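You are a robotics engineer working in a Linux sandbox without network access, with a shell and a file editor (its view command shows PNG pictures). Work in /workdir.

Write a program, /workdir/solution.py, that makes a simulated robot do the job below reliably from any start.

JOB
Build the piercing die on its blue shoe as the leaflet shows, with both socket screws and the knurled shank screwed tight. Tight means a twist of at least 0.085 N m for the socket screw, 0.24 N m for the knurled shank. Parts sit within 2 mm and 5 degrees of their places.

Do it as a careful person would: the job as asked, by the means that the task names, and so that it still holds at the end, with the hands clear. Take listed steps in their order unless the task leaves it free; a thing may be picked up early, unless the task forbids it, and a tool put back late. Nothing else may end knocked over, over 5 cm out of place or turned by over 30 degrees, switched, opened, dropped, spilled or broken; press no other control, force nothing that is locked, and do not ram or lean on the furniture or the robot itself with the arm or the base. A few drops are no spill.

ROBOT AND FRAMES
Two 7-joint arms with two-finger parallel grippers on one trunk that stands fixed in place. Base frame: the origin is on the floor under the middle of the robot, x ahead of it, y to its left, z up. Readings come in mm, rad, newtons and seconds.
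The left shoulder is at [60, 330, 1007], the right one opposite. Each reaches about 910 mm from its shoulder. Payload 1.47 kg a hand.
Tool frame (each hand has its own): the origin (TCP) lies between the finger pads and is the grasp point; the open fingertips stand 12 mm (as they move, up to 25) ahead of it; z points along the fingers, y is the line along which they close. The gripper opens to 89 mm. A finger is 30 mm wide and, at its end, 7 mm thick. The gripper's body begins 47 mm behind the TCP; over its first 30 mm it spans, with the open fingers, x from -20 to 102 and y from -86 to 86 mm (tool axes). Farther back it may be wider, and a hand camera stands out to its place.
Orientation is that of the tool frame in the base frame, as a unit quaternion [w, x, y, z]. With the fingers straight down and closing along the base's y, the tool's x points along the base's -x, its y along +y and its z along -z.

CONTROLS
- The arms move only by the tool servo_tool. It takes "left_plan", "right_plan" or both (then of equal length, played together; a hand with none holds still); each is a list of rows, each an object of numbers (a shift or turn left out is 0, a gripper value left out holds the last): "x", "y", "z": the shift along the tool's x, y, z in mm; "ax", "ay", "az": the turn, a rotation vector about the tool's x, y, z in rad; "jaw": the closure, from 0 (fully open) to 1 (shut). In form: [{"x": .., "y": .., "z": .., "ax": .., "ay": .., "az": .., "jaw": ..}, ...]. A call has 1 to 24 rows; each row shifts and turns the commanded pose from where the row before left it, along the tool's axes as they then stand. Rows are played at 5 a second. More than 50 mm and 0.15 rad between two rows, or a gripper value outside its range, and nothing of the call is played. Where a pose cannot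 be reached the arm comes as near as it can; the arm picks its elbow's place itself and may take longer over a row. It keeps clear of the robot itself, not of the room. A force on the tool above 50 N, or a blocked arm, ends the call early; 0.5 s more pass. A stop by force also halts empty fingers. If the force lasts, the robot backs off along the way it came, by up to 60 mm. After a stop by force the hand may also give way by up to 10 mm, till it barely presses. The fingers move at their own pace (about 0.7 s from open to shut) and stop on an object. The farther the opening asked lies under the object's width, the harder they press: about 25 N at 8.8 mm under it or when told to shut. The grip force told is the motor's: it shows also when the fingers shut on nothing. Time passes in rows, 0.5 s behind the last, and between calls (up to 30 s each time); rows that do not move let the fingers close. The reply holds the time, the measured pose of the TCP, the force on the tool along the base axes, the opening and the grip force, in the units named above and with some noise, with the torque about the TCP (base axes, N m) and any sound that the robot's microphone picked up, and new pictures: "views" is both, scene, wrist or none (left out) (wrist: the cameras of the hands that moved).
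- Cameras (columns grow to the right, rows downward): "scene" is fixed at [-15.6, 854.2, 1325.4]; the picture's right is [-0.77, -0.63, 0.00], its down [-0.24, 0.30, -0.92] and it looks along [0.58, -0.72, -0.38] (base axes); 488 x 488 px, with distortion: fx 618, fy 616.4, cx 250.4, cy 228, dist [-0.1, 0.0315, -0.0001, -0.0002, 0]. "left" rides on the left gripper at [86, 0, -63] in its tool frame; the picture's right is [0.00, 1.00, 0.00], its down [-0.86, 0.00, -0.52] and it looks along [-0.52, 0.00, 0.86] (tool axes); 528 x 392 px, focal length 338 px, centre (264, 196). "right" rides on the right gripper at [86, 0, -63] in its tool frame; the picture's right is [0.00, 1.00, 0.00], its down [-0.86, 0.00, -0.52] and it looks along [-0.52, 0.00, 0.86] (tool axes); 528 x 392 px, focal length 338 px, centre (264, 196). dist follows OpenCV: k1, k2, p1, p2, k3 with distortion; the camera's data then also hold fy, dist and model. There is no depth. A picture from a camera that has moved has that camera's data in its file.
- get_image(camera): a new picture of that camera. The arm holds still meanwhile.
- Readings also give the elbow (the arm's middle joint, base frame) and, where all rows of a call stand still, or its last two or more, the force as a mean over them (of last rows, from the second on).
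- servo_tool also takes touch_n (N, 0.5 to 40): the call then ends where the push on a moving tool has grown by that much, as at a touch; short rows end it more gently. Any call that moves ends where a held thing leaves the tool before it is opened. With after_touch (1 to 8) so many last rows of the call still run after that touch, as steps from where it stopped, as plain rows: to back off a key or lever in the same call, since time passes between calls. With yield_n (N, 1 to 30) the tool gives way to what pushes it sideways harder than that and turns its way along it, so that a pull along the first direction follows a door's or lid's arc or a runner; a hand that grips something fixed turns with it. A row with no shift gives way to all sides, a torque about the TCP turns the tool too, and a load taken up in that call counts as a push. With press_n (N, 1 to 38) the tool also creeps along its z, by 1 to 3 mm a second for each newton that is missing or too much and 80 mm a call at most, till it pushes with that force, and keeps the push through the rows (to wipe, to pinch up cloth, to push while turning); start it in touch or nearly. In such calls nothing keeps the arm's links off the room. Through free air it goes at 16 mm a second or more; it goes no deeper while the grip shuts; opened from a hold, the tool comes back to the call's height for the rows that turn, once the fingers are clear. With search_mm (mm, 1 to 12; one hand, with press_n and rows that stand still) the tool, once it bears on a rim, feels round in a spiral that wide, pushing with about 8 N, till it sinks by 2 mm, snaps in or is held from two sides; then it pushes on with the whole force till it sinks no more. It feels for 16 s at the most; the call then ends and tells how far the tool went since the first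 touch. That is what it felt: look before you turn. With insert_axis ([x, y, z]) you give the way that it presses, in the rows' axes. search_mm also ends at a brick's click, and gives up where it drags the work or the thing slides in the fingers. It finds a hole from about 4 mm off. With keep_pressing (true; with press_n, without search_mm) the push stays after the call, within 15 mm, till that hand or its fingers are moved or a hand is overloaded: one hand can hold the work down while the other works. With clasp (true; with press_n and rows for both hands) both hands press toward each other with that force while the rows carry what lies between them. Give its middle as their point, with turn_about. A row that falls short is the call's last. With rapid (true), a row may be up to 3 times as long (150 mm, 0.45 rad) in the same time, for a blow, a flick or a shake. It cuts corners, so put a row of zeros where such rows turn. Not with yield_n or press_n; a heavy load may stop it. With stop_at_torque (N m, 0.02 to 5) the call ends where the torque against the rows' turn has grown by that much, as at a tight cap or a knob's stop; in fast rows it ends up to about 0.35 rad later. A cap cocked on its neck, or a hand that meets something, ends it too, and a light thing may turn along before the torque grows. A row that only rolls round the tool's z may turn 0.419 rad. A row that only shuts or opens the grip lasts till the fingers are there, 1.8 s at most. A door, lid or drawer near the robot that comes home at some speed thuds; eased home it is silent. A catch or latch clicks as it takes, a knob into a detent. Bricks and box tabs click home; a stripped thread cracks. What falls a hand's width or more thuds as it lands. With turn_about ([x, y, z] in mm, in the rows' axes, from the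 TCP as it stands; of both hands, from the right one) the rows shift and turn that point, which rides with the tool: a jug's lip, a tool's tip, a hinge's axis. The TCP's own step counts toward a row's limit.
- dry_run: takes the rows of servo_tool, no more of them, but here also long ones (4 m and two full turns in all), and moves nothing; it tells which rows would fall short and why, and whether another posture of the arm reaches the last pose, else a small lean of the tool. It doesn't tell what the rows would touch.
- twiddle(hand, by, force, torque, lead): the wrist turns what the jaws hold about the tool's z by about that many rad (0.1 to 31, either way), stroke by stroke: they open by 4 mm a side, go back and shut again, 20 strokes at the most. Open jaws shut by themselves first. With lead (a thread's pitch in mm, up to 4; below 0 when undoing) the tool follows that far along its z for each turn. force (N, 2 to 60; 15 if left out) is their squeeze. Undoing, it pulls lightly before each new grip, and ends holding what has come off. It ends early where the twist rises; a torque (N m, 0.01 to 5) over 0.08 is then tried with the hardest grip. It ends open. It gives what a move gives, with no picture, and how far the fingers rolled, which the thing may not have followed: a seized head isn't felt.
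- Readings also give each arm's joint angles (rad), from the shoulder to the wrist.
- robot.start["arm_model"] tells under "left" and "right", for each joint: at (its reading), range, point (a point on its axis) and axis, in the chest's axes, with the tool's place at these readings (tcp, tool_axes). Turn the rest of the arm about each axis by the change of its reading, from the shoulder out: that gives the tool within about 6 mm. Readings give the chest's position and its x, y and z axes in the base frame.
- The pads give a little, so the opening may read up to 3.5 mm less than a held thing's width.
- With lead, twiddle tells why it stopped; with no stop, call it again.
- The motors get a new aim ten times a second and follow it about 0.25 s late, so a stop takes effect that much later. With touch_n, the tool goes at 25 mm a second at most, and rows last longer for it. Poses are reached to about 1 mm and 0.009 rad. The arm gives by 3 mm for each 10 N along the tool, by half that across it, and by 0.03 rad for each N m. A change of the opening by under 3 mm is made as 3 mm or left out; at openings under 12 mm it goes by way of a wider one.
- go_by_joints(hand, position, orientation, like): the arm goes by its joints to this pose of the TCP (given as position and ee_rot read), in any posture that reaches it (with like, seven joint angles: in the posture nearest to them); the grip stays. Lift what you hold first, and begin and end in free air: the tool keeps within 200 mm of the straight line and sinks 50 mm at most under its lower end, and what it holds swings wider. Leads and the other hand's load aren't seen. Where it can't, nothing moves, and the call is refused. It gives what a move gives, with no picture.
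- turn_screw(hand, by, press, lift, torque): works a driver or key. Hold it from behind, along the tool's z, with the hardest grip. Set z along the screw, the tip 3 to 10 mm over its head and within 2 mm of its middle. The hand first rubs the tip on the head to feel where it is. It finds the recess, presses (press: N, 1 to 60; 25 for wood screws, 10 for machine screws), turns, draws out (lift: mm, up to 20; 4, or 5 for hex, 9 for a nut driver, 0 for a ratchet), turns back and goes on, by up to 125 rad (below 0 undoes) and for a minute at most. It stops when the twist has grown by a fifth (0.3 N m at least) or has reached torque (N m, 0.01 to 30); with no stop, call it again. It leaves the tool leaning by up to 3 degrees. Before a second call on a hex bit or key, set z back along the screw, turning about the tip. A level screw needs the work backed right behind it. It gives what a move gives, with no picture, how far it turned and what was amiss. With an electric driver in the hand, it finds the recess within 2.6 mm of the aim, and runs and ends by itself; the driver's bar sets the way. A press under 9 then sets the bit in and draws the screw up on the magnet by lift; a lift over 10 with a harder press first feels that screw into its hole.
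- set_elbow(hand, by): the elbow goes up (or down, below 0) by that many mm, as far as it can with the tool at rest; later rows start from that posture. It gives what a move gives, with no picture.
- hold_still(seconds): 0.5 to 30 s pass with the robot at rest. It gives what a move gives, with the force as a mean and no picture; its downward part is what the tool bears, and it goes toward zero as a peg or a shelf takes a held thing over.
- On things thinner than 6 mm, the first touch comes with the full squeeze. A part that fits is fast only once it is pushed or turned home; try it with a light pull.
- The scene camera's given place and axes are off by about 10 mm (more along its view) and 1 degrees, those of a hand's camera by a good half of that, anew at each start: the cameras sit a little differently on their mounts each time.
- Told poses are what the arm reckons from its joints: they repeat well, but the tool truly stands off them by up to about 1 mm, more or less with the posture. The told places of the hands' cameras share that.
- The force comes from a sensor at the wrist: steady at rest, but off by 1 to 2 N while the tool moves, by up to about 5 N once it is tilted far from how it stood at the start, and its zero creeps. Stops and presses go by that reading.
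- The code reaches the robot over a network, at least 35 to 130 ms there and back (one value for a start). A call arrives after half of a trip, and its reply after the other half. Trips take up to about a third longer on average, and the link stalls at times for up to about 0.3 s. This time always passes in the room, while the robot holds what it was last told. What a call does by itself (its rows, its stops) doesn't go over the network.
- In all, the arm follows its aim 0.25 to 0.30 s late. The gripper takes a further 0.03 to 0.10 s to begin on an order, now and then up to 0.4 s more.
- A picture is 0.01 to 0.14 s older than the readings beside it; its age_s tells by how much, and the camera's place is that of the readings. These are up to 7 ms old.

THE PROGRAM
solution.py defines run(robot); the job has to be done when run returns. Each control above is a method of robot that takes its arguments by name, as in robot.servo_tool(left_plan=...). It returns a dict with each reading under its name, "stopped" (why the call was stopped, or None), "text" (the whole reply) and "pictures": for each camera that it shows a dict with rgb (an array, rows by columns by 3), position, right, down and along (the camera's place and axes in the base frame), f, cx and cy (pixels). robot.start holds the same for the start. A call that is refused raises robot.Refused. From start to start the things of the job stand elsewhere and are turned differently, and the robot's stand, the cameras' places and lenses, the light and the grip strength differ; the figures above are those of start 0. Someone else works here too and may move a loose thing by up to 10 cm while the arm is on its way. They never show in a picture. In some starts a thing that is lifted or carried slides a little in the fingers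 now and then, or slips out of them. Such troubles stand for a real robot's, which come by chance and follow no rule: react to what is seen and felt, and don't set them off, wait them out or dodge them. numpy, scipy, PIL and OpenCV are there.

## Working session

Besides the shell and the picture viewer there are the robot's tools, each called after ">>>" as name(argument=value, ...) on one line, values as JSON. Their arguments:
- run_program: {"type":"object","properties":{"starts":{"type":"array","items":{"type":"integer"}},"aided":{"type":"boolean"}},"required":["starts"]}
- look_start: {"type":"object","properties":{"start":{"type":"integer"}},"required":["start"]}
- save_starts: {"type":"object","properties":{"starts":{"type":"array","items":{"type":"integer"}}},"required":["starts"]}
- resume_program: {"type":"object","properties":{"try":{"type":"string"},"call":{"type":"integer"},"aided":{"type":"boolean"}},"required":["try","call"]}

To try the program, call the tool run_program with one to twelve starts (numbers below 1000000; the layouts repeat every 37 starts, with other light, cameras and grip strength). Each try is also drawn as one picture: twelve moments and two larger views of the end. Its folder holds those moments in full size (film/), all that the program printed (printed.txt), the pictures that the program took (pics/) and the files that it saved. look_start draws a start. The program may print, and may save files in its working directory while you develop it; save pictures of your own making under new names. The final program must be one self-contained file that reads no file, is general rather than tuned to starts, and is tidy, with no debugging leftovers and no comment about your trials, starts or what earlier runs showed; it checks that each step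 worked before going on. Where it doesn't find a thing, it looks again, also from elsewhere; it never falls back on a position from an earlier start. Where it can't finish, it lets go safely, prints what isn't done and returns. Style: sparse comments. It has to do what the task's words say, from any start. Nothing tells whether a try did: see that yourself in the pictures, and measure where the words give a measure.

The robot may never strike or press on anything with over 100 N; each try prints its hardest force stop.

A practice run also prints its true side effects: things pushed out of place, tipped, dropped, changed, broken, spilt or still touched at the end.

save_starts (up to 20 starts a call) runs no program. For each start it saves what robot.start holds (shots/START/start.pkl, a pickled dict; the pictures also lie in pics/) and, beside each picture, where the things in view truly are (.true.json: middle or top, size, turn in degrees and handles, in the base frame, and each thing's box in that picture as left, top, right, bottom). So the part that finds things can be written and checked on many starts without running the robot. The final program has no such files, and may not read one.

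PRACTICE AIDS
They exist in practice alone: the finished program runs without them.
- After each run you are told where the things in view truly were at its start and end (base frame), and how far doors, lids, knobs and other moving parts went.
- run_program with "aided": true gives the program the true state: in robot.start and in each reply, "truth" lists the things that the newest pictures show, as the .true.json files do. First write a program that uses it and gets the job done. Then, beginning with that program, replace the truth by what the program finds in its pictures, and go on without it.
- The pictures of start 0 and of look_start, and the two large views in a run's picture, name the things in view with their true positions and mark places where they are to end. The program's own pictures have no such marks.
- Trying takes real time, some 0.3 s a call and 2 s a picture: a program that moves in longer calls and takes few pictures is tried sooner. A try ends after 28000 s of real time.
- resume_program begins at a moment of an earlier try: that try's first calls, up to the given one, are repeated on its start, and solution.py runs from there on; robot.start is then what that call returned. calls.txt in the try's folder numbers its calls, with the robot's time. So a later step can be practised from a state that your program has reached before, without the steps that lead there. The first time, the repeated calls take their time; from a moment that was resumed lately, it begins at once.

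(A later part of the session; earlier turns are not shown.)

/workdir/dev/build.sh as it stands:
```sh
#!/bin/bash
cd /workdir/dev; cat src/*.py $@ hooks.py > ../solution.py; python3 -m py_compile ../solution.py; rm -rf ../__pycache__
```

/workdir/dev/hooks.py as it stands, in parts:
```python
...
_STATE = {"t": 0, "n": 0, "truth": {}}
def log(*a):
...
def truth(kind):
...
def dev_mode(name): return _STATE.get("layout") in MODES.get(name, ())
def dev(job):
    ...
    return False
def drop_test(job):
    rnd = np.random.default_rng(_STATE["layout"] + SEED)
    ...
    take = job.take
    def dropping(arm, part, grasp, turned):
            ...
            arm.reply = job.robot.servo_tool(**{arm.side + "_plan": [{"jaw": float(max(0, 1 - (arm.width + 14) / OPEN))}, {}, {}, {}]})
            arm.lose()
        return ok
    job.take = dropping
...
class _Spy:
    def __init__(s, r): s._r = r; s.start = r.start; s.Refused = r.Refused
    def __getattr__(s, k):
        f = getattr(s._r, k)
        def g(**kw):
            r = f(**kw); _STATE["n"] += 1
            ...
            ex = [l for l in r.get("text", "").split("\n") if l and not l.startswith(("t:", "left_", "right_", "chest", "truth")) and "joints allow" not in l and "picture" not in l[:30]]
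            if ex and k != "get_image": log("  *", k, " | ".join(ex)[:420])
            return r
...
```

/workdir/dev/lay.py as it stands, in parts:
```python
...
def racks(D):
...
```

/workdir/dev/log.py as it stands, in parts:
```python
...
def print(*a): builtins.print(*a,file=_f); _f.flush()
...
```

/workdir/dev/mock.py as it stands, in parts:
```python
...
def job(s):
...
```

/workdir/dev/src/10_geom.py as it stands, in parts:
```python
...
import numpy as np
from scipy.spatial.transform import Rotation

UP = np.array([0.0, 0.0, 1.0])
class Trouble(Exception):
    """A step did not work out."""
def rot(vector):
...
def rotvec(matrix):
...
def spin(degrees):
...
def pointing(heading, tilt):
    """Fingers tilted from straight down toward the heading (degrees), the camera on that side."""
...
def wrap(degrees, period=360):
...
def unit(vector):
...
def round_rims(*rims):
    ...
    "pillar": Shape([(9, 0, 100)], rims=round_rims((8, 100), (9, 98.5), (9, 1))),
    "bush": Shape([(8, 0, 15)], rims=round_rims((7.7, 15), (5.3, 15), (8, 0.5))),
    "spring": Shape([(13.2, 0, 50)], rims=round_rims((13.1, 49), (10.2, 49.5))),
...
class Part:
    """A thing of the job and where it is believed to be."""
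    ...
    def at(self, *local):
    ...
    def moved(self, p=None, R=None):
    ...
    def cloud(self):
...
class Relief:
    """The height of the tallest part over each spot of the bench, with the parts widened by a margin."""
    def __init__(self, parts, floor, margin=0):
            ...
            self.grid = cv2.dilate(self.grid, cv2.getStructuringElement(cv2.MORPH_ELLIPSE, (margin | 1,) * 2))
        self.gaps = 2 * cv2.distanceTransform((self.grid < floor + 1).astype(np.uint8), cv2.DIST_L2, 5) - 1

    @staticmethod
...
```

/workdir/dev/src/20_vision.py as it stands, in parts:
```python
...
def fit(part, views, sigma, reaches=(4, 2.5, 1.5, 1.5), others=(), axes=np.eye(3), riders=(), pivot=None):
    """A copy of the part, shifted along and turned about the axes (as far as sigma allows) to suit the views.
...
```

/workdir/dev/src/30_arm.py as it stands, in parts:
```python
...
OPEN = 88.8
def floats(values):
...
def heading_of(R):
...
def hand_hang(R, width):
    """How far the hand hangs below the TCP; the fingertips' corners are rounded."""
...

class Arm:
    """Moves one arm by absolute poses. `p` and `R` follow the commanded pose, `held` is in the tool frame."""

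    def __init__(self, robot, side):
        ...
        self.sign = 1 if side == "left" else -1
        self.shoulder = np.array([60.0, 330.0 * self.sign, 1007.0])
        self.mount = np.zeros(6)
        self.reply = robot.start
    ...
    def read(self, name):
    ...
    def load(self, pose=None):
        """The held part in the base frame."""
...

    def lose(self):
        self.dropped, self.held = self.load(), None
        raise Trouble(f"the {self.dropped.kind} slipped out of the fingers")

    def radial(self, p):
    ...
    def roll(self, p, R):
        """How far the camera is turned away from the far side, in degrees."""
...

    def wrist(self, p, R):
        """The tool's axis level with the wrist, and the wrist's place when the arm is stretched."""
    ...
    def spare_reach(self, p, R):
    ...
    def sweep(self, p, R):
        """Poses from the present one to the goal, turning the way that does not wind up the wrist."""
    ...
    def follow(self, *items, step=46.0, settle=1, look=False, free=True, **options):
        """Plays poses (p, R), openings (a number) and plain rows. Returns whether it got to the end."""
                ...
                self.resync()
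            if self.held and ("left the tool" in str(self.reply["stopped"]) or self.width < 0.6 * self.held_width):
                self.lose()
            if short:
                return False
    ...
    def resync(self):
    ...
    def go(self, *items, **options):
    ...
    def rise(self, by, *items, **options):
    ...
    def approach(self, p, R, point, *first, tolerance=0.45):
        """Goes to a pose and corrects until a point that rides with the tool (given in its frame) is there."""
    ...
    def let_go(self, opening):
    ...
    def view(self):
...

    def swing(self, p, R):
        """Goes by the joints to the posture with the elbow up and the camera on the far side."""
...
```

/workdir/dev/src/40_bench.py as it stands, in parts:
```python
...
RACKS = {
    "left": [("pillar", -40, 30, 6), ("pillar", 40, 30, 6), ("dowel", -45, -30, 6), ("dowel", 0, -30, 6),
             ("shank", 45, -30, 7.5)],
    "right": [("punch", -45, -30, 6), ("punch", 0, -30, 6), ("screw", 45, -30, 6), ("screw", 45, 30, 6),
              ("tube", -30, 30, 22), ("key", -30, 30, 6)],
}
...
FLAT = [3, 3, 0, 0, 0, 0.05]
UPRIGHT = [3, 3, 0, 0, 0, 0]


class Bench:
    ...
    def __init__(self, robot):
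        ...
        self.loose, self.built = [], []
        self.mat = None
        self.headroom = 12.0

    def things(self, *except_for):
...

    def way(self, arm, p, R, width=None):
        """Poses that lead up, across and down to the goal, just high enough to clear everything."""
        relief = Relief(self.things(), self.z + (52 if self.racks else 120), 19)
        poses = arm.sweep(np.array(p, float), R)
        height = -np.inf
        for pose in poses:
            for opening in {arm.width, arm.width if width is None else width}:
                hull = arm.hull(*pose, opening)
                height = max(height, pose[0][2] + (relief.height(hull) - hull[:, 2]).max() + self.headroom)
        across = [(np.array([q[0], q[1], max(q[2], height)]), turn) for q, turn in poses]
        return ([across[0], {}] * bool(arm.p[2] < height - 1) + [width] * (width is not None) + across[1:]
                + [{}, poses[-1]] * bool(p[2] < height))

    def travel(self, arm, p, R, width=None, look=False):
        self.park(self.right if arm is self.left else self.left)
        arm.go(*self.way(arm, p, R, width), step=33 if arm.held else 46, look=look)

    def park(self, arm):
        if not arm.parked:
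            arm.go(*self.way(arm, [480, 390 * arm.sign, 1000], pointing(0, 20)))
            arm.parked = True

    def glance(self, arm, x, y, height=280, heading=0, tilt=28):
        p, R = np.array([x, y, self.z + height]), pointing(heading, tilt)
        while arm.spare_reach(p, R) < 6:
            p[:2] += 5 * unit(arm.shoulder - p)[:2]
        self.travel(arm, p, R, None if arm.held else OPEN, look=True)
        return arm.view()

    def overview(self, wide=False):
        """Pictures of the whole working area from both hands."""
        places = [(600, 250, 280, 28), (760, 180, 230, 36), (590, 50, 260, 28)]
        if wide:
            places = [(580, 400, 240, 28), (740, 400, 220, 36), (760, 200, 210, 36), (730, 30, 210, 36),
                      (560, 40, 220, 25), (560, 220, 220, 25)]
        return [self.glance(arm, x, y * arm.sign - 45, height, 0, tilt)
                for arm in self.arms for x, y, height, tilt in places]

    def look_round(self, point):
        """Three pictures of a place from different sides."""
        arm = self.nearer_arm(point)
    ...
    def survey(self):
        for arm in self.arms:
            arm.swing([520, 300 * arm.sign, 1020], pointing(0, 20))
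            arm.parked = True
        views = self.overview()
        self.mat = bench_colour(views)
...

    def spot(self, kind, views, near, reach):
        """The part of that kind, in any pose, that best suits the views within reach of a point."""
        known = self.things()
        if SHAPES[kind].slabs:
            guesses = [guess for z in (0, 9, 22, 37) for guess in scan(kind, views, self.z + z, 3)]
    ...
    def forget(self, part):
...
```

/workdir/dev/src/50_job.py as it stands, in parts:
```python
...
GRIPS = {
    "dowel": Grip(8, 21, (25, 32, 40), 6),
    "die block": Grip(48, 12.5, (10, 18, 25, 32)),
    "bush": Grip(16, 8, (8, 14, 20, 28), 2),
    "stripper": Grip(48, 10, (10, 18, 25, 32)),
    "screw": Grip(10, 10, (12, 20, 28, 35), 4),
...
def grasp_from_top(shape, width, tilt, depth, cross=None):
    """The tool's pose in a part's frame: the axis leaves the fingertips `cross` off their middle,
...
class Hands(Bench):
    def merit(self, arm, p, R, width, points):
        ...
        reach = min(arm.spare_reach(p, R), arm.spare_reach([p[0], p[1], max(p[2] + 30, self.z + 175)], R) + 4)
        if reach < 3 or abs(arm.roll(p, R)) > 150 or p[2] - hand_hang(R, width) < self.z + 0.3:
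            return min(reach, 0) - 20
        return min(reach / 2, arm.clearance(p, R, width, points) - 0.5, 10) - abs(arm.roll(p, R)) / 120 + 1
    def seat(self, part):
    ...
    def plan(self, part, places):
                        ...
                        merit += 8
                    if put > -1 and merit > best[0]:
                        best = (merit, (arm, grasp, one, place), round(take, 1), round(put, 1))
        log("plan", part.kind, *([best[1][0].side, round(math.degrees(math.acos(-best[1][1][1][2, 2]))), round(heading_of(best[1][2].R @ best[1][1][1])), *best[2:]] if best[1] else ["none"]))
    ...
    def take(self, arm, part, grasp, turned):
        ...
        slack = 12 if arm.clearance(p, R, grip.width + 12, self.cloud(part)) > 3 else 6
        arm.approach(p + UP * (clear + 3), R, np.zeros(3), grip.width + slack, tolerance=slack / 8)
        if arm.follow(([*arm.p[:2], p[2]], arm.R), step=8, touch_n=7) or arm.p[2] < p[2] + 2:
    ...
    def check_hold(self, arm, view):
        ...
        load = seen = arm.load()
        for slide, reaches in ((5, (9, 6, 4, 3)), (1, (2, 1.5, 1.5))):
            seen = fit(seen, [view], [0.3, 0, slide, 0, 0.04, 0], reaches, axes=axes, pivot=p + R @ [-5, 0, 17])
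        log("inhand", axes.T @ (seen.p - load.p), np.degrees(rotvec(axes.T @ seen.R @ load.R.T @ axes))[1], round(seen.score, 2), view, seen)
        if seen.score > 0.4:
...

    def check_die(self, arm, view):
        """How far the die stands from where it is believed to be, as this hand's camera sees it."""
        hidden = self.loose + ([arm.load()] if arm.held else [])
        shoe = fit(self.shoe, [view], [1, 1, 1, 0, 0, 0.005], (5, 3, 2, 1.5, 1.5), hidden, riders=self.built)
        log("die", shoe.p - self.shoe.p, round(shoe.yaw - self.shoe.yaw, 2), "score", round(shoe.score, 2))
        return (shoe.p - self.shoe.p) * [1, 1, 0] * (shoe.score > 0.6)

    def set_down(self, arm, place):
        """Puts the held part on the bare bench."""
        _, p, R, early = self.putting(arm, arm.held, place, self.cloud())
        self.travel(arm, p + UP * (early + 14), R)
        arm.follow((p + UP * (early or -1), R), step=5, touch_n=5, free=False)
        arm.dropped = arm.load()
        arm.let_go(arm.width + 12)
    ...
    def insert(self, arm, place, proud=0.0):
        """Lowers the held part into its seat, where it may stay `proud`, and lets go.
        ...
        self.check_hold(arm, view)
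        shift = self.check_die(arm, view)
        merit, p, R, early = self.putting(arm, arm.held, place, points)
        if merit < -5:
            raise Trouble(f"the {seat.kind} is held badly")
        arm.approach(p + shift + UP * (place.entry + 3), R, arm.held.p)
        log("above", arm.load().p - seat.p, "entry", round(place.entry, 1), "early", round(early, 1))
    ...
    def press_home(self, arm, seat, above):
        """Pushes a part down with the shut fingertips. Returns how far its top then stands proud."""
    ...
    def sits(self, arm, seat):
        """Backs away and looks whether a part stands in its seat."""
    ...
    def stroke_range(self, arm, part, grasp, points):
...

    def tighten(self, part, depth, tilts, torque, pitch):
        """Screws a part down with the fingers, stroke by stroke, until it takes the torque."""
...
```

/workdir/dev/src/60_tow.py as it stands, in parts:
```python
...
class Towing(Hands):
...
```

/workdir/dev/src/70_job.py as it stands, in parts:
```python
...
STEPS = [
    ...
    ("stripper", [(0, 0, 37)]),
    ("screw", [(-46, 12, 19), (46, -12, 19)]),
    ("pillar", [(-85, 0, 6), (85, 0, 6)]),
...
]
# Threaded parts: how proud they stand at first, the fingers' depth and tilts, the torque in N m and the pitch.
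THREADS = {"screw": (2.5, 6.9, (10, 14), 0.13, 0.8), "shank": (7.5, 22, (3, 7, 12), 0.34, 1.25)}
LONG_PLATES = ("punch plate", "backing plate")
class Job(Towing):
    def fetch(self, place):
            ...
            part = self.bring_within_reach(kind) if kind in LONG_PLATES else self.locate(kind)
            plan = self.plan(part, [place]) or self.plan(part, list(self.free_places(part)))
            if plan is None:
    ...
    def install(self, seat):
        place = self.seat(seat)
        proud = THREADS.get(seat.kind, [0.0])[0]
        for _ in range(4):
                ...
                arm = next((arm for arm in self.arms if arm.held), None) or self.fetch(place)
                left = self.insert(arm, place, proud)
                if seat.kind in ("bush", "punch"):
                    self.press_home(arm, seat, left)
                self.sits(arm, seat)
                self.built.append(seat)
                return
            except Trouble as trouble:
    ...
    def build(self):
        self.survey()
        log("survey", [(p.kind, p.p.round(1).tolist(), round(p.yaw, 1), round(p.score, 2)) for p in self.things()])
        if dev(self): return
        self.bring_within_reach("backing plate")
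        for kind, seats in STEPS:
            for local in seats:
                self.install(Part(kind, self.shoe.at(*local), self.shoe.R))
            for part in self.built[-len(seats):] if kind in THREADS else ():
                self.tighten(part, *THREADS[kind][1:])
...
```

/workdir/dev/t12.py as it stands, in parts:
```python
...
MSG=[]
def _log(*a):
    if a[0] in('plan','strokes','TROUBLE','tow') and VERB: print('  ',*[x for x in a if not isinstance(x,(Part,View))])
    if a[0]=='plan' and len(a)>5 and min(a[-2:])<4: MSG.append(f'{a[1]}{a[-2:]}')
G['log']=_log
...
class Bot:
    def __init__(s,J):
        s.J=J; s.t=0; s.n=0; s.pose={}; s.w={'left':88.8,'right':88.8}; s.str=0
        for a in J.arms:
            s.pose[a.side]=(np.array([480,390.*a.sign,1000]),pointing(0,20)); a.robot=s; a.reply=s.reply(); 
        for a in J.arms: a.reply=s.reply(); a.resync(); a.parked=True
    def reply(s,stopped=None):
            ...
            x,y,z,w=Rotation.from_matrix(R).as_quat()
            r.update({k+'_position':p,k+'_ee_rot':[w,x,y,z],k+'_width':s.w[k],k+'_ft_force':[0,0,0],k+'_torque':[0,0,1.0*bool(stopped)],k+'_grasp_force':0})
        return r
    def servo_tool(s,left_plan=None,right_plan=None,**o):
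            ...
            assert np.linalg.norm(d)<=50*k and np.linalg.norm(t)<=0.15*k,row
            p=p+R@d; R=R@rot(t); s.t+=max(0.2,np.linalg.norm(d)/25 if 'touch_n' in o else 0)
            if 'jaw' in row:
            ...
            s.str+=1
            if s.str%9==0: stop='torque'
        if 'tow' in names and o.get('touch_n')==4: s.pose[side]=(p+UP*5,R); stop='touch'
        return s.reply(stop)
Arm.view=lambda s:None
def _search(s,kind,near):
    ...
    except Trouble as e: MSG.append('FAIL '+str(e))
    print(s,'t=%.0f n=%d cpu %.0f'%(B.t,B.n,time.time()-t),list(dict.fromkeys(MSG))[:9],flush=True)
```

View /workdir/pics/a.png

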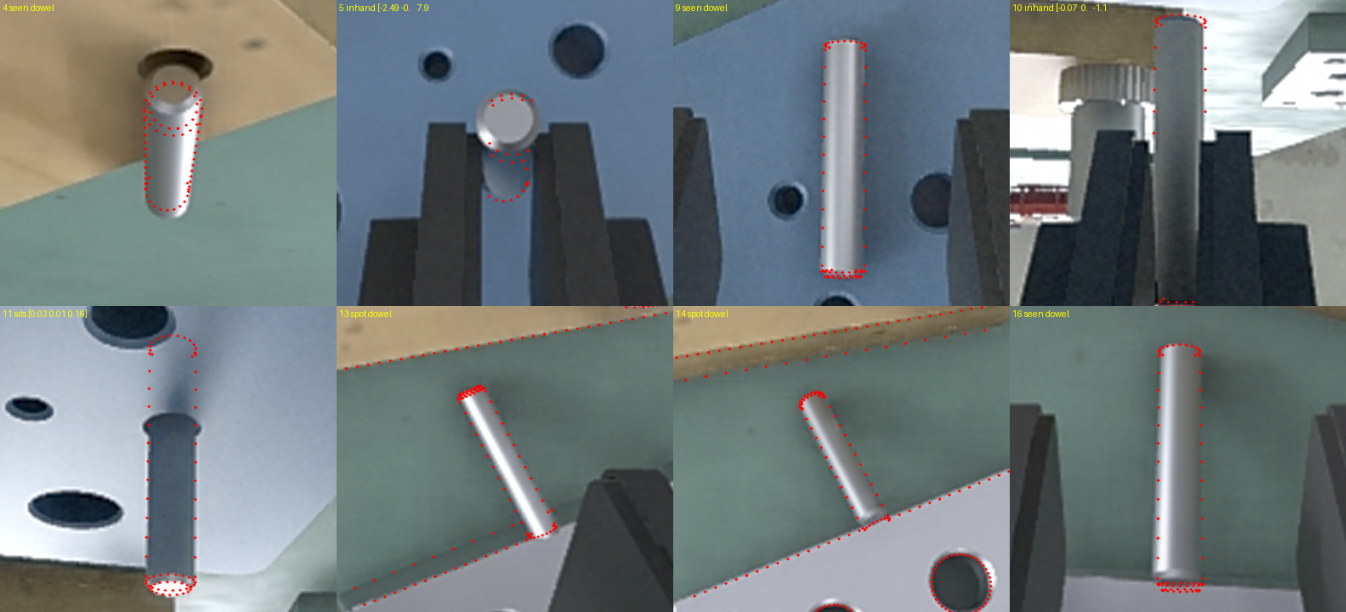

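```bash
cd /workdir/dev; cp -r src src_v2; python3 - <<'E'
def sub(f,a,b,n=1):
    s=open(f).read(); assert a in s,(f,a); open(f,'w').write(s.replace(a,b) if n==0 else s.replace(a,b,n))
f='src/10_geom.py'
sub(f,'rims=round_rims((7.7, 15), (5.3, 15), (8, 0.5))','rims=round_rims((7.2, 15), (5.1, 15), (8, 14.2), (8, 0.8))')
sub(f,'''        self.gaps = 2 * cv2.distanceTransform((self.grid < floor + 1).astype(np.uint8), cv2.DIST_L2, 5) - 1
''','''        gaps = cv2.distanceTransform((self.grid < floor + 1).astype(np.uint8), cv2.DIST_L2, 5)
        self.gaps = 2 * np.minimum(gaps, 500) - 1
''')
sub(f,'from scipy.spatial','from scipy.ndimage import maximum_filter1d\nfrom scipy.spatial')

f='src/30_arm.py'
sub(f,'''class Arm:
''','''class Chain:
    """An arm's joints. Foretells how the servo, which moves them as little as it can, will follow a path."""

    def __init__(self, start, side):
        model, chest = start["arm_model"][side], np.array(start["chest position"])
        self.zero, self.limits = np.array(model["at"]), np.array(model["range"])
        self.points, self.axes = chest + model["point"], unit(np.array(model["axis"]))
        self.tcp, self.R = chest + model["tcp"], rot(rotvec(np.transpose(model["tool_axes"])))

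    def step(self, joints, p, R, wish=np.zeros(7)):
        """Joints that lie nearer to the pose and follow the wish where they are free to, and the miss so far."""
        turn, shift, points, axes = np.eye(3), np.zeros(3), [], []
        for point, axis, own in zip(self.points, self.axes, rot(self.axes * (joints - self.zero)[:, None])):
            points.append(turn @ point + shift)
            axes.append(turn @ axis)
            turn = turn @ own
            shift = points[-1] - turn @ point
        tcp = turn @ self.tcp + shift
        jacobian = np.hstack([np.cross(axes, tcp - points) / 300, axes]).T
        miss = np.append((p - tcp) / 300, rotvec(R @ self.R.T @ turn.T))
        change = wish + jacobian.T @ np.linalg.solve(jacobian @ jacobian.T + 1e-4 * np.eye(6), miss - jacobian @ wish)
        return joints + change / max(1.0, 3 * abs(change).max()), np.linalg.norm(miss)

    def allows(self, joints, miss):
        return miss < 0.008 and (joints > self.limits[:, 0] + 0.1).all() and (joints < self.limits[:, 1] - 0.1).all()

    def track(self, joints, poses):
        """The joints at the end of a path, or None if it cannot be followed."""
        for (p0, R0), (p1, R1) in zip(poses, poses[1:]):
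            turn = rotvec(R0.T @ R1)
            for t in np.linspace(0, 1, int(np.linalg.norm(p1 - p0) / 20 + np.linalg.norm(turn) / 0.1) + 2)[1:]:
                for _ in range(4):
                    joints, miss = self.step(joints, p0 + (p1 - p0) * t, R0 @ rot(turn * t))
                    if miss < 0.004:
                        break
                if not self.allows(joints, miss):
                    return None
        return joints


class Arm:
''')
sub(f,'''        self.shoulder = np.array([60.0, 330.0 * self.sign, 1007.0])
''','''        self.chain = Chain(robot.start, side)
        self.shoulder = self.chain.points[0]
''')
sub(f,'''    def wrist(self, p, R):''','''    def natural(self, p, R):
        """The joints at a pose with the elbow up and the wrist least twisted, or None if there are none."""
        joints = np.radians([-self.sign * self.radial(p), 25, 0, 105, 0, 45, self.sign * self.roll(p, R)])
        for k in range(36):
            joints, miss = self.chain.step(joints, p, R, joints * [0, 0, -0.3, 0, -0.3, 0, 0] * (k < 30))
        return joints if self.chain.allows(joints, miss) else None

    def can_follow(self, items, posture=None):
        """Whether the arm will get along a path, and end near the posture if one is given."""
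        poses = [(self.p, self.R)] + [item for item in items if isinstance(item, tuple)]
        joints = self.chain.track(self.read("joint angles"), poses)
        return joints is not None and (posture is None or abs(joints - posture)[[2, 4]].max() < 0.9)

    def within_reach(self, p, R, spare):
        """The point, drawn toward the shoulder as far as it takes."""
        p = np.array(p, float)
        for _ in range(80):
            if self.spare_reach(p, R) < spare:
                p[:2] += 5 * unit(self.shoulder - p)[:2]
        return p

    def wrist(self, p, R):''')
sub(f,'''            if self.held and ("left the tool" in str(self.reply["stopped"]) or self.width < 0.6 * self.held_width):
                self.lose()
''','''            self.check_grip()
''')
sub(f,'''    def lose(self):
        self.dropped, self.held = self.load(), None
        raise Trouble(f"the {self.dropped.kind} slipped out of the fingers")
''','''    def stopped_by(self, words):
        return words in str(self.reply["stopped"])

    def check_grip(self):
        if self.held and (self.stopped_by("left the tool") or self.width < 0.6 * self.held_width):
            self.dropped, self.held = self.load(), None
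            raise Trouble(f"the {self.dropped.kind} slipped out of the fingers")
''')
s=open(f).read(); s=s[:s.index('    def swing(self')]+'''    def swing(self, p, R, posture):
        """Goes to a pose by the joints. Returns whether that could be done."""
        x, y, z, w = Rotation.from_matrix(R).as_quat()
        try:
            self.reply = self.robot.go_by_joints(hand=self.side, position=floats(p), orientation=floats([w, x, y, z]),
                                                 like=floats(posture))
        except self.robot.Refused as refusal:
            log("refused", refusal)
            return False
        self.parked = False
        self.resync()
        self.check_grip()
        return True
'''; open(f,'w').write(s)

f='src/40_bench.py'
s=open(f).read()
a=s.index('    def way(self'); b=s.index('    def overview(self')
s=s[:a]+'''    def way(self, arm, p, R, width=None):
        """Poses that lead up, across and down to the goal, just high enough to clear everything."""
        relief = Relief(self.things(), self.z + (52 if self.racks else 120), 19)
        poses, needs = arm.sweep(np.array(p, float), R), []
        for pose in poses:
            hull = np.vstack([arm.hull(*pose, opening) for opening in {arm.width, width or arm.width}])
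            needs.append(pose[0][2] + (relief.height(hull) - hull[:, 2]).max() + self.headroom)
        needs = maximum_filter1d(needs, 3)
        heights = np.minimum(np.maximum.accumulate(needs), np.maximum.accumulate(needs[::-1])[::-1])
        across = [(arm.within_reach([q[0], q[1], max(q[2], height)], turn, 2), turn)
                  for (q, turn), height in zip(poses, heights)]
        return ([across[0], {}] * bool(arm.p[2] < heights[0] - 1) + [width] * (width is not None) + across[1:]
                + [{}, poses[-1]] * bool(np.linalg.norm(across[-1][0] - p) > 0.01))

    def aloft(self, arm, p, R, spare):
        """A point near p from which the arm can swing freely."""
        tallest = max([part.cloud()[:, 2].max() for part in self.things()] + [self.z + 120])
        hang = p[2] - arm.hull(p, R, arm.width)[:, 2].min()
        return arm.within_reach([p[0], p[1], max(p[2], tallest + 60 + hang)], R, spare)

    def untwist(self, arm, p, R):
        """Swings the arm, high over the bench, to a posture from which it gets to the pose at ease."""
        ways = [self.way(arm, self.aloft(arm, arm.p, arm.R, spare), arm.R) for spare in (20, 70, 120, 170)]
        arm.follow(*next((way for way in ways if arm.can_follow(way)), ways[-1]), step=33)
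        via, posture = self.aloft(arm, p, R, 20), arm.natural(p, R)
        if posture is not None:
            posture = arm.chain.track(posture, [(p, R), (via, R)])
        log("untwist", arm.side, arm.read("joint angles"), "->", posture)
        if not arm.swing(via, R, NEUTRAL if posture is None else posture):
            arm.swing([520, 300 * arm.sign, 1020], pointing(0, 20), NEUTRAL)

    def move(self, arm, p, R, width=None, look=False):
        """Takes the hand to a pose over whatever is in between."""
        p = np.array(p, float)
        for attempt in range(3):
            way = self.way(arm, p, R, width)
            if attempt or not arm.can_follow(way, arm.natural(p, R)):
                self.untwist(arm, p, R)
                way = self.way(arm, p, R, width)
            if arm.follow(*way, step=33 if arm.held else 46, look=look):
                return
            if arm.reply["stopped"]:
                self.headroom = min(self.headroom + 15, 42)
        raise Trouble(f"the {arm.side} arm cannot get there")

    def travel(self, arm, p, R, width=None, look=False):
        self.park(self.right if arm is self.left else self.left)
        self.move(arm, p, R, width, look)

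    def park(self, arm):
        if not arm.parked:
            self.move(arm, [540, 410 * arm.sign, 980], pointing(0, 15))
            arm.parked = True

    def glance(self, arm, x, y, height=280, heading=0, tilt=28):
        R = pointing(heading, tilt)
        self.travel(arm, arm.within_reach([x, y, self.z + height], R, 6), R, None if arm.held else OPEN, look=True)
        return arm.view()

'''+s[b:]
s=s.replace('''            arm.swing([520, 300 * arm.sign, 1020], pointing(0, 20))
            arm.parked = True
''','''            arm.parked = arm.swing([540, 330 * arm.sign, 1020], pointing(0, 20), NEUTRAL)
''')
s=s.replace('UPRIGHT = [3, 3, 0, 0, 0, 0]\n','UPRIGHT = [3, 3, 0, 0, 0, 0]\nNEUTRAL = [0.0, 0.3, 0.0, 1.9, 0.0, 0.8, 0.0]\n')
s=s.replace('''        self.mat = None
''','''        self.aim = None
        self.mat = None
''')
s=s.replace('''    def spot(self, kind, views, near, reach):
        """The part of that kind, in any pose, that best suits the views within reach of a point."""
        known = self.things()
''','''    def sockets(self, kind):
        """The empty holes into which a part of that kind can drop."""
        places = [Part(kind, rack.at(u, v, z), rack.R) for side, rack in self.racks.items()
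                  for other, u, v, z in RACKS[side] if other == kind]
        places += [self.aim] if self.aim and self.aim.kind == kind else []
        return [place for place in places if all(np.linalg.norm(place.p - part.p) > 5 for part in self.loose)]

    def spot(self, kind, views, near, reach):
        """The part of that kind, in any pose, that best suits the views within reach of a point."""
        known = self.things()
        for socket in self.sockets(kind):
            part = fit(socket, views, [1, 1, 1, 0, 0, 0], (3, 2, 1.5), known)
            log("  socket", part.p - socket.p, round(part.score, 2))
            if part.score > 0.55 and np.linalg.norm(part.p - socket.p) < 3 + 3 * (kind in ("screw", "shank")):
                return part.moved([*part.p[:2], socket.p[2]])
''')
open(f,'w').write(s)

f='src/50_job.py'
sub(f,'''        if reach < 3 or abs(arm.roll(p, R)) > 150 or p[2] - hand_hang(R, width) < self.z + 0.3:
''','''        wrist = arm.wrist(p, R)[1]
        if (reach < 3 or abs(arm.roll(p, R)) > 150 or p[2] - hand_hang(R, width) < self.z + 0.3
                or min(p[1] * arm.sign, wrist[1] * arm.sign) < -270 or wrist[2] < self.z + 62):
''')
sub(f,'''                    if put > -1 and merit > best[0]:
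''','''                    if put > -1 and merit > best[0] and arm.natural(one.at(*grasp[0]), one.R @ grasp[1]) is not None:
''')
sub(f,'''        for slide, reaches in ((5, (9, 6, 4, 3)), (1, (2, 1.5, 1.5))):
            seen = fit(seen, [view], [0.3, 0, slide, 0, 0.04, 0], reaches, axes=axes, pivot=p + R @ [-5, 0, 17])
''','''        tips = load.kind != "bush"
        for slide, reaches in ((5, (9, 6, 4, 3)), (1, (2, 1.5, 1.5))):
            seen = fit(seen, [view], [0.3 * tips, 0, slide, 0, 0.04 * tips, 0], reaches, axes=axes,
                       pivot=p + R @ [-5, 0, 17])
''')
s=open(f).read()
a=s.index('    def check_die(self'); b=s.index('    def set_down(self')
s=s[:a]+'''    def check_die(self, arm, view):
        """Moves the die, with all that belongs to it, to where this hand's camera sees it."""
        hidden = self.loose + ([arm.load()] if arm.held else [])
        for reaches in ((5, 3, 2, 1.5, 1.5), (16, 12, 8, 5, 3, 2, 1.5)):
            shoe = fit(self.shoe, [view], [2, 2, 1, 0, 0, 0.01], reaches, hidden, riders=self.built)
            log("die", shoe.p - self.shoe.p, round(shoe.yaw - self.shoe.yaw, 2), "score", round(shoe.score, 2), view, shoe)
            if shoe.score > 0.55:
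                old, turn = self.shoe.p, shoe.R @ self.shoe.R.T
                for part in {self.shoe, self.aim, *self.built}:
                    part.p, part.R = np.array([*shoe.p[:2], old[2]]) + turn @ (part.p - old), turn @ part.R
                return

'''+s[b:]
s=s.replace("        shift = self.check_die(arm, view)\n","        self.check_die(arm, view)\n").replace("arm.approach(p + shift + UP","arm.approach(p + UP")
a=s.index('    def tighten(self')
s=s[:a]+'''    def tighten(self, part, depth, tilts, torque):
        """Screws a part down with the fingers until three strokes in a row end at the torque."""
        width, points = GRIPS[part.kind].width, self.cloud(part)
        options = [(self.stroke_range(arm, part, grasp, points), arm, grasp) for arm in self.arms
                   for grasp in (grasp_from_top(part.shape, width, tilt, depth, -0.6 * tilt) for tilt in tilts)]
        half, arm, grasp = max(options, key=lambda option: option[0])
        log("strokes", arm.side, half, round(math.degrees(math.acos(-grasp[1][2, 2]))))
        if half < 15:
            raise Trouble(f"there is no room to turn the {part.kind}")

        def arc(first, last, step, lift=0.0):
            turns = [spin(arm.radial(part.p) + a) for a in np.linspace(first, last, int(abs(last - first) / step) + 2)]
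            return [(part.p + turn @ grasp[0] + UP * lift, turn @ grasp[1]) for turn in turns]

        self.travel(arm, *arc(0, 0, 1, depth + 26)[0], width + 24, look=True)
        self.check_die(arm, arm.view())
        arm.go(width + 8, *arc(0, half, 7.5, depth + 16), settle=0)
        if not arm.follow(arc(half, half, 1)[0], step=8, touch_n=7):
            raise Trouble(f"the fingers met something beside the {part.kind}")
        stops = 0
        for _ in range(int(10 * 180 / half) + 3):
            pace = {} if stops else {"rapid": True}
            arm.follow(0, *arc(half, -half, 7.6 if stops else 15)[1:], free=False, settle=0, stop_at_torque=torque,
                       **pace)
            log("stroke", arm.width, arm.read("ft_force"), round(wrap(heading_of(arm.R) - arm.radial(part.p))), truth(part.kind))
            if not arm.stopped_by("left the tool") and abs(arm.width - width) > 2.5:
                arm.let_go(width + 8)
                raise Trouble(f"the {part.kind} is not between the fingers")
            stops = stops + 1 if arm.stopped_by("torque grew") else 0
            if stops == 3:
                dev_torque(arm, arc, half, width, torque, part.kind)
                arm.let_go(width + 7)
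                arm.rise(depth + 15, step=15, settle=0)
                return
            arm.go(width + 7, {}, *arc(wrap(heading_of(arm.R) - arm.radial(part.p)), half, 20)[1:], rapid=True)
        raise Trouble(f"the {part.kind} does not get tight")
'''
open(f,'w').write(s)

f='src/70_job.py'
sub(f,'[(-46, 12, 19), (46, -12, 19)]','[(-46, 12, 17), (46, -12, 17)]')
sub(f,'''the fingers' depth and tilts, the torque in N m and the pitch.
THREADS = {"screw": (2.5, 6.9, (10, 14), 0.13, 0.8), "shank": (7.5, 22, (3, 7, 12), 0.34, 1.25)}''','''the fingers' depth and tilts, and the torque in N m.
THREADS = {"screw": (4.5, 4.9, (10, 14), 0.13), "shank": (7.5, 22, (3, 7, 12), 0.34)}''')
sub(f,'''        place = self.seat(seat)
''','''        dev_save(self)
        self.aim, place = seat, self.seat(seat)
''')
sub(f,'''            plan = self.plan(part, [place]) or''','''            if np.linalg.norm(part.p - place.part.p) < 3 and part.lean < 3:
                self.forget(part)
                return None
            plan = self.plan(part, [place]) or''')
sub(f,'''                left = self.insert(arm, place, proud)
                if seat.kind in ("bush", "punch"):
                    self.press_home(arm, seat, left)
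                self.sits(arm, seat)
''','''                if arm:
                    left = self.insert(arm, place, proud)
                    if seat.kind in ("bush", "punch"):
                        self.press_home(arm, seat, left)
                    self.sits(arm, seat)
''')
sub(f,'''        self.survey()
        log("survey", [(p.kind, p.p.round(1).tolist(), round(p.yaw, 1), round(p.score, 2)) for p in self.things()])
        if dev(self): return
        self.bring_within_reach("backing plate")
        for kind, seats in STEPS:
            for local in seats:
                self.install(Part(kind, self.shoe.at(*local), self.shoe.R))
''','''        if not dev_load(self):
            self.survey()
            if dev(self): return
            self.bring_within_reach("backing plate")
        for kind, seats in STEPS:
            if sum(p.kind == kind for p in self.built) == len(seats): continue
            for local in seats[sum(p.kind == kind for p in self.built):]:
                self.install(Part(kind, self.shoe.at(*local), self.shoe.R))
''')
f='hooks.py'
sub(f,'''            arm.lose()
''','''            arm.dropped, arm.held = arm.load(), None
            raise Trouble("dropped on purpose")
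''')
sub(f,'''def drop_test(job):''','''def dev_torque(arm, arc, half, width, torque, kind):
    if not dev_mode("torque"): return
    for k in (1.3, 1.7, 2.2, 3.0):
        arm.go(width + 7, {}, *arc(wrap(heading_of(arm.R) - arm.radial(arm.p)), half, 20)[1:], rapid=True)
        arm.follow(0, *arc(half, half - 60, 4)[1:], free=False, settle=0, stop_at_torque=torque * k)
        log("TORQUE", round(torque * k, 2), arm.stopped_by("torque grew"), round(half - wrap(heading_of(arm.R) - arm.radial(arm.p))), arm.read("torque"), truth(kind))
        if not arm.stopped_by("torque grew"): break
def _state(o): return {k: v for k, v in o.__dict__.items() if k not in ("robot", "arms", "left", "right", "take", "seat")}
def _plain(x):
    if isinstance(x, Part): return ("Part", x.kind, x.p, x.R)
    if isinstance(x, Chain): return ("Chain", x.__dict__)
    if isinstance(x, list): return [_plain(v) for v in x]
    if isinstance(x, dict): return {k: _plain(v) for k, v in x.items() if k != "pictures"}
    return x
def _rich(x):
    if isinstance(x, tuple) and x and isinstance(x[0], str) and x[0] == "Part": return Part(*x[1:])
    if isinstance(x, tuple) and x and isinstance(x[0], str) and x[0] == "Chain":
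        c = Chain.__new__(Chain); c.__dict__.update(x[1]); return c
    if isinstance(x, list): return [_rich(v) for v in x]
    if isinstance(x, dict): return {k: _rich(v) for k, v in x.items()}
    return x
_SAVES = {}
def dev_save(job):
    _SAVES[_STATE["n"]] = _pickle.dumps(_plain([_state(job), _state(job.left), _state(job.right), _STATE.get("layout")]))
    _pickle.dump(_SAVES, open("saves.pkl", "wb"))
    log("SAVE", _STATE["n"], len(job.built), "joints", job.left.read("joint angles"), job.right.read("joint angles"))
def dev_load(job):
    if not RESUME: return False
    j, l, r, _STATE["layout"] = _rich(_pickle.loads(_pickle.load(open("/workdir/runs/%s/saves.pkl" % RESUME[0], "rb"))[RESUME[1]]))
    job.__dict__.update(j); job.left.__dict__.update(l); job.right.__dict__.update(r); _STATE["n"] = RESUME[1]; _STATE["mat"] = job.mat
    return True
def drop_test(job):''')
sub(f,'''    def __init__(s, r): s._r = r; s.start = r.start; s.Refused = r.Refused
''','''    def __init__(s, r):
        s._r = r; s.start = r.start; s.Refused = r.Refused
        if RESUME: s.start = {**_pickle.load(open("/workdir/shots/0/start.pkl", "rb")), **r.start}
''')
sub(f,'''            if ex and k != "get_image": log''','''            if ex and k != "get_image" and "changed by as much" not in ex[0] and "torque grew" not in ex[0]: log''')
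open('core.py','a').write("def dev_torque(*a): pass\ndef dev_save(*a): pass\ndef dev_load(*a): return False\n")

# mock with joints
f='t12.py'
sub(f,'''            s.pose[a.side]=(np.array([480,390.*a.sign,1000]),pointing(0,20)); a.robot=s; a.reply=s.reply(); 
''','''            s.pose[a.side]=(np.array([540,410.*a.sign,980]),pointing(0,15)); a.robot=s; s.q[a.side]=a.natural(*s.pose[a.side])
''')
sub(f,"s.J=J; s.t=0;","s.q={}; s.sw=0; s.J=J; s.t=0;")
sub(f,"r.update({k+'_position':p,","r.update({k+'_joint angles':s.q[k],k+'_position':p,")
sub(f,"            p=p+R@d; R=R@rot(t); s.t+=","""            q=arm.chain.track(s.q[side],[(p,R),(p+R@d,R@rot(t))])
            if q is None:
                MSG.append(f'SHORT {s.kind} {names[2:5]}'); s.pose[side]=(p,R); r=s.reply(); r['text']='out of reach'; return r
            s.q[side]=q
            p=p+R@d; R=R@rot(t); s.t+=""")
sub(f,"if s.str%9==0: stop='torque'","if s.str%14 in(0,12,13): stop='torque grew'")
sub(f,"Arm.view=lambda","""def _gbj(s,hand,position,orientation,like):
    arm=getattr(s.J,hand); w,x,y,z=orientation; R=Rotation.from_quat([x,y,z,w]).as_matrix(); q=np.array(like); p=np.array(position)
    for _ in range(40): q,m=arm.chain.step(q,p,R)
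    if m>0.005: MSG.append('swing miss')
    s.q[hand]=q; s.pose[hand]=(p,R); s.t+=3; s.n+=1; s.sw+=1; return s.reply()
Bot.go_by_joints=_gbj
Arm.view=lambda""")
sub(f,"('plan','strokes','TROUBLE','tow')","('plan','strokes','TROUBLE','tow','untwist')")
sub(f,"print(s,'t=%.0f n=%d cpu %.0f'%(B.t,B.n,time.time()-t)","print(s,'t=%.0f n=%d sw=%d cpu %.0f'%(B.t,B.n,B.sw,time.time()-t)")
sub(f,"MSG.append(f'{a[1]}{a[-2:]}')","MSG.append(f'{a[1]} {a[-2]:.0f} {a[-1]:.0f}')")
E
python3 t12.py "[0]" | cut -c1-160
```

```text
   tow backing plate -1 9.6 4 18 [ 832.66 -190.78  753.  ] -83
   tow backing plate 1 9.6 37 52 [ 740.48 -506.16  740.  ] -122
   plan dowel left 25 -7 11.0 11.0
   plan dowel left 32 -7 10.9 11.0
   plan die block right 25 93 10.6 10.4
   plan bush left 14 -85 8.7 9.7
   plan bush right 14 22 10.9 9.3
   plan stripper right 10 -79 10.3 10.1
   plan screw right 12 -1 11.0 10.1
   plan screw right 28 14 10.9 10.2
   strokes left 60.0 14
   untwist right [-0.32  0.56  0.81  1.7  -0.74  0.64  0.57] -> [-0.17 -0.13 -0.01  2.22  0.06  0.79 -0.22]
   strokes right 90.0 10
   plan pillar left 25 -7 11.0 11.0
   plan pillar left 25 -7 10.9 11.0
   plan spring left 40 -41 11.0 5.1
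   plan spring right 40 19 11.0 5.0
   tow punch plate 1 9.8 28 0 [812.24 299.24 740.  ] 120
   untwist left [-0.75  0.67  0.82  1.65 -0.76  0.51  0.36] -> [ 0.04  0.25  0.    2.21 -0.   -0.11  0.  ]
   plan punch plate left 32 -60 10.5 10.5
   plan punch right 12 14 11.0 9.7
   plan punch right 12 -1 11.0 9.7
   plan backing plate right 20 58 10.4 10.4
   plan shank left 25 -22 10.9 11.0
   strokes right 75.0 7
0 t=799 n=335 sw=2 cpu 18 []
```

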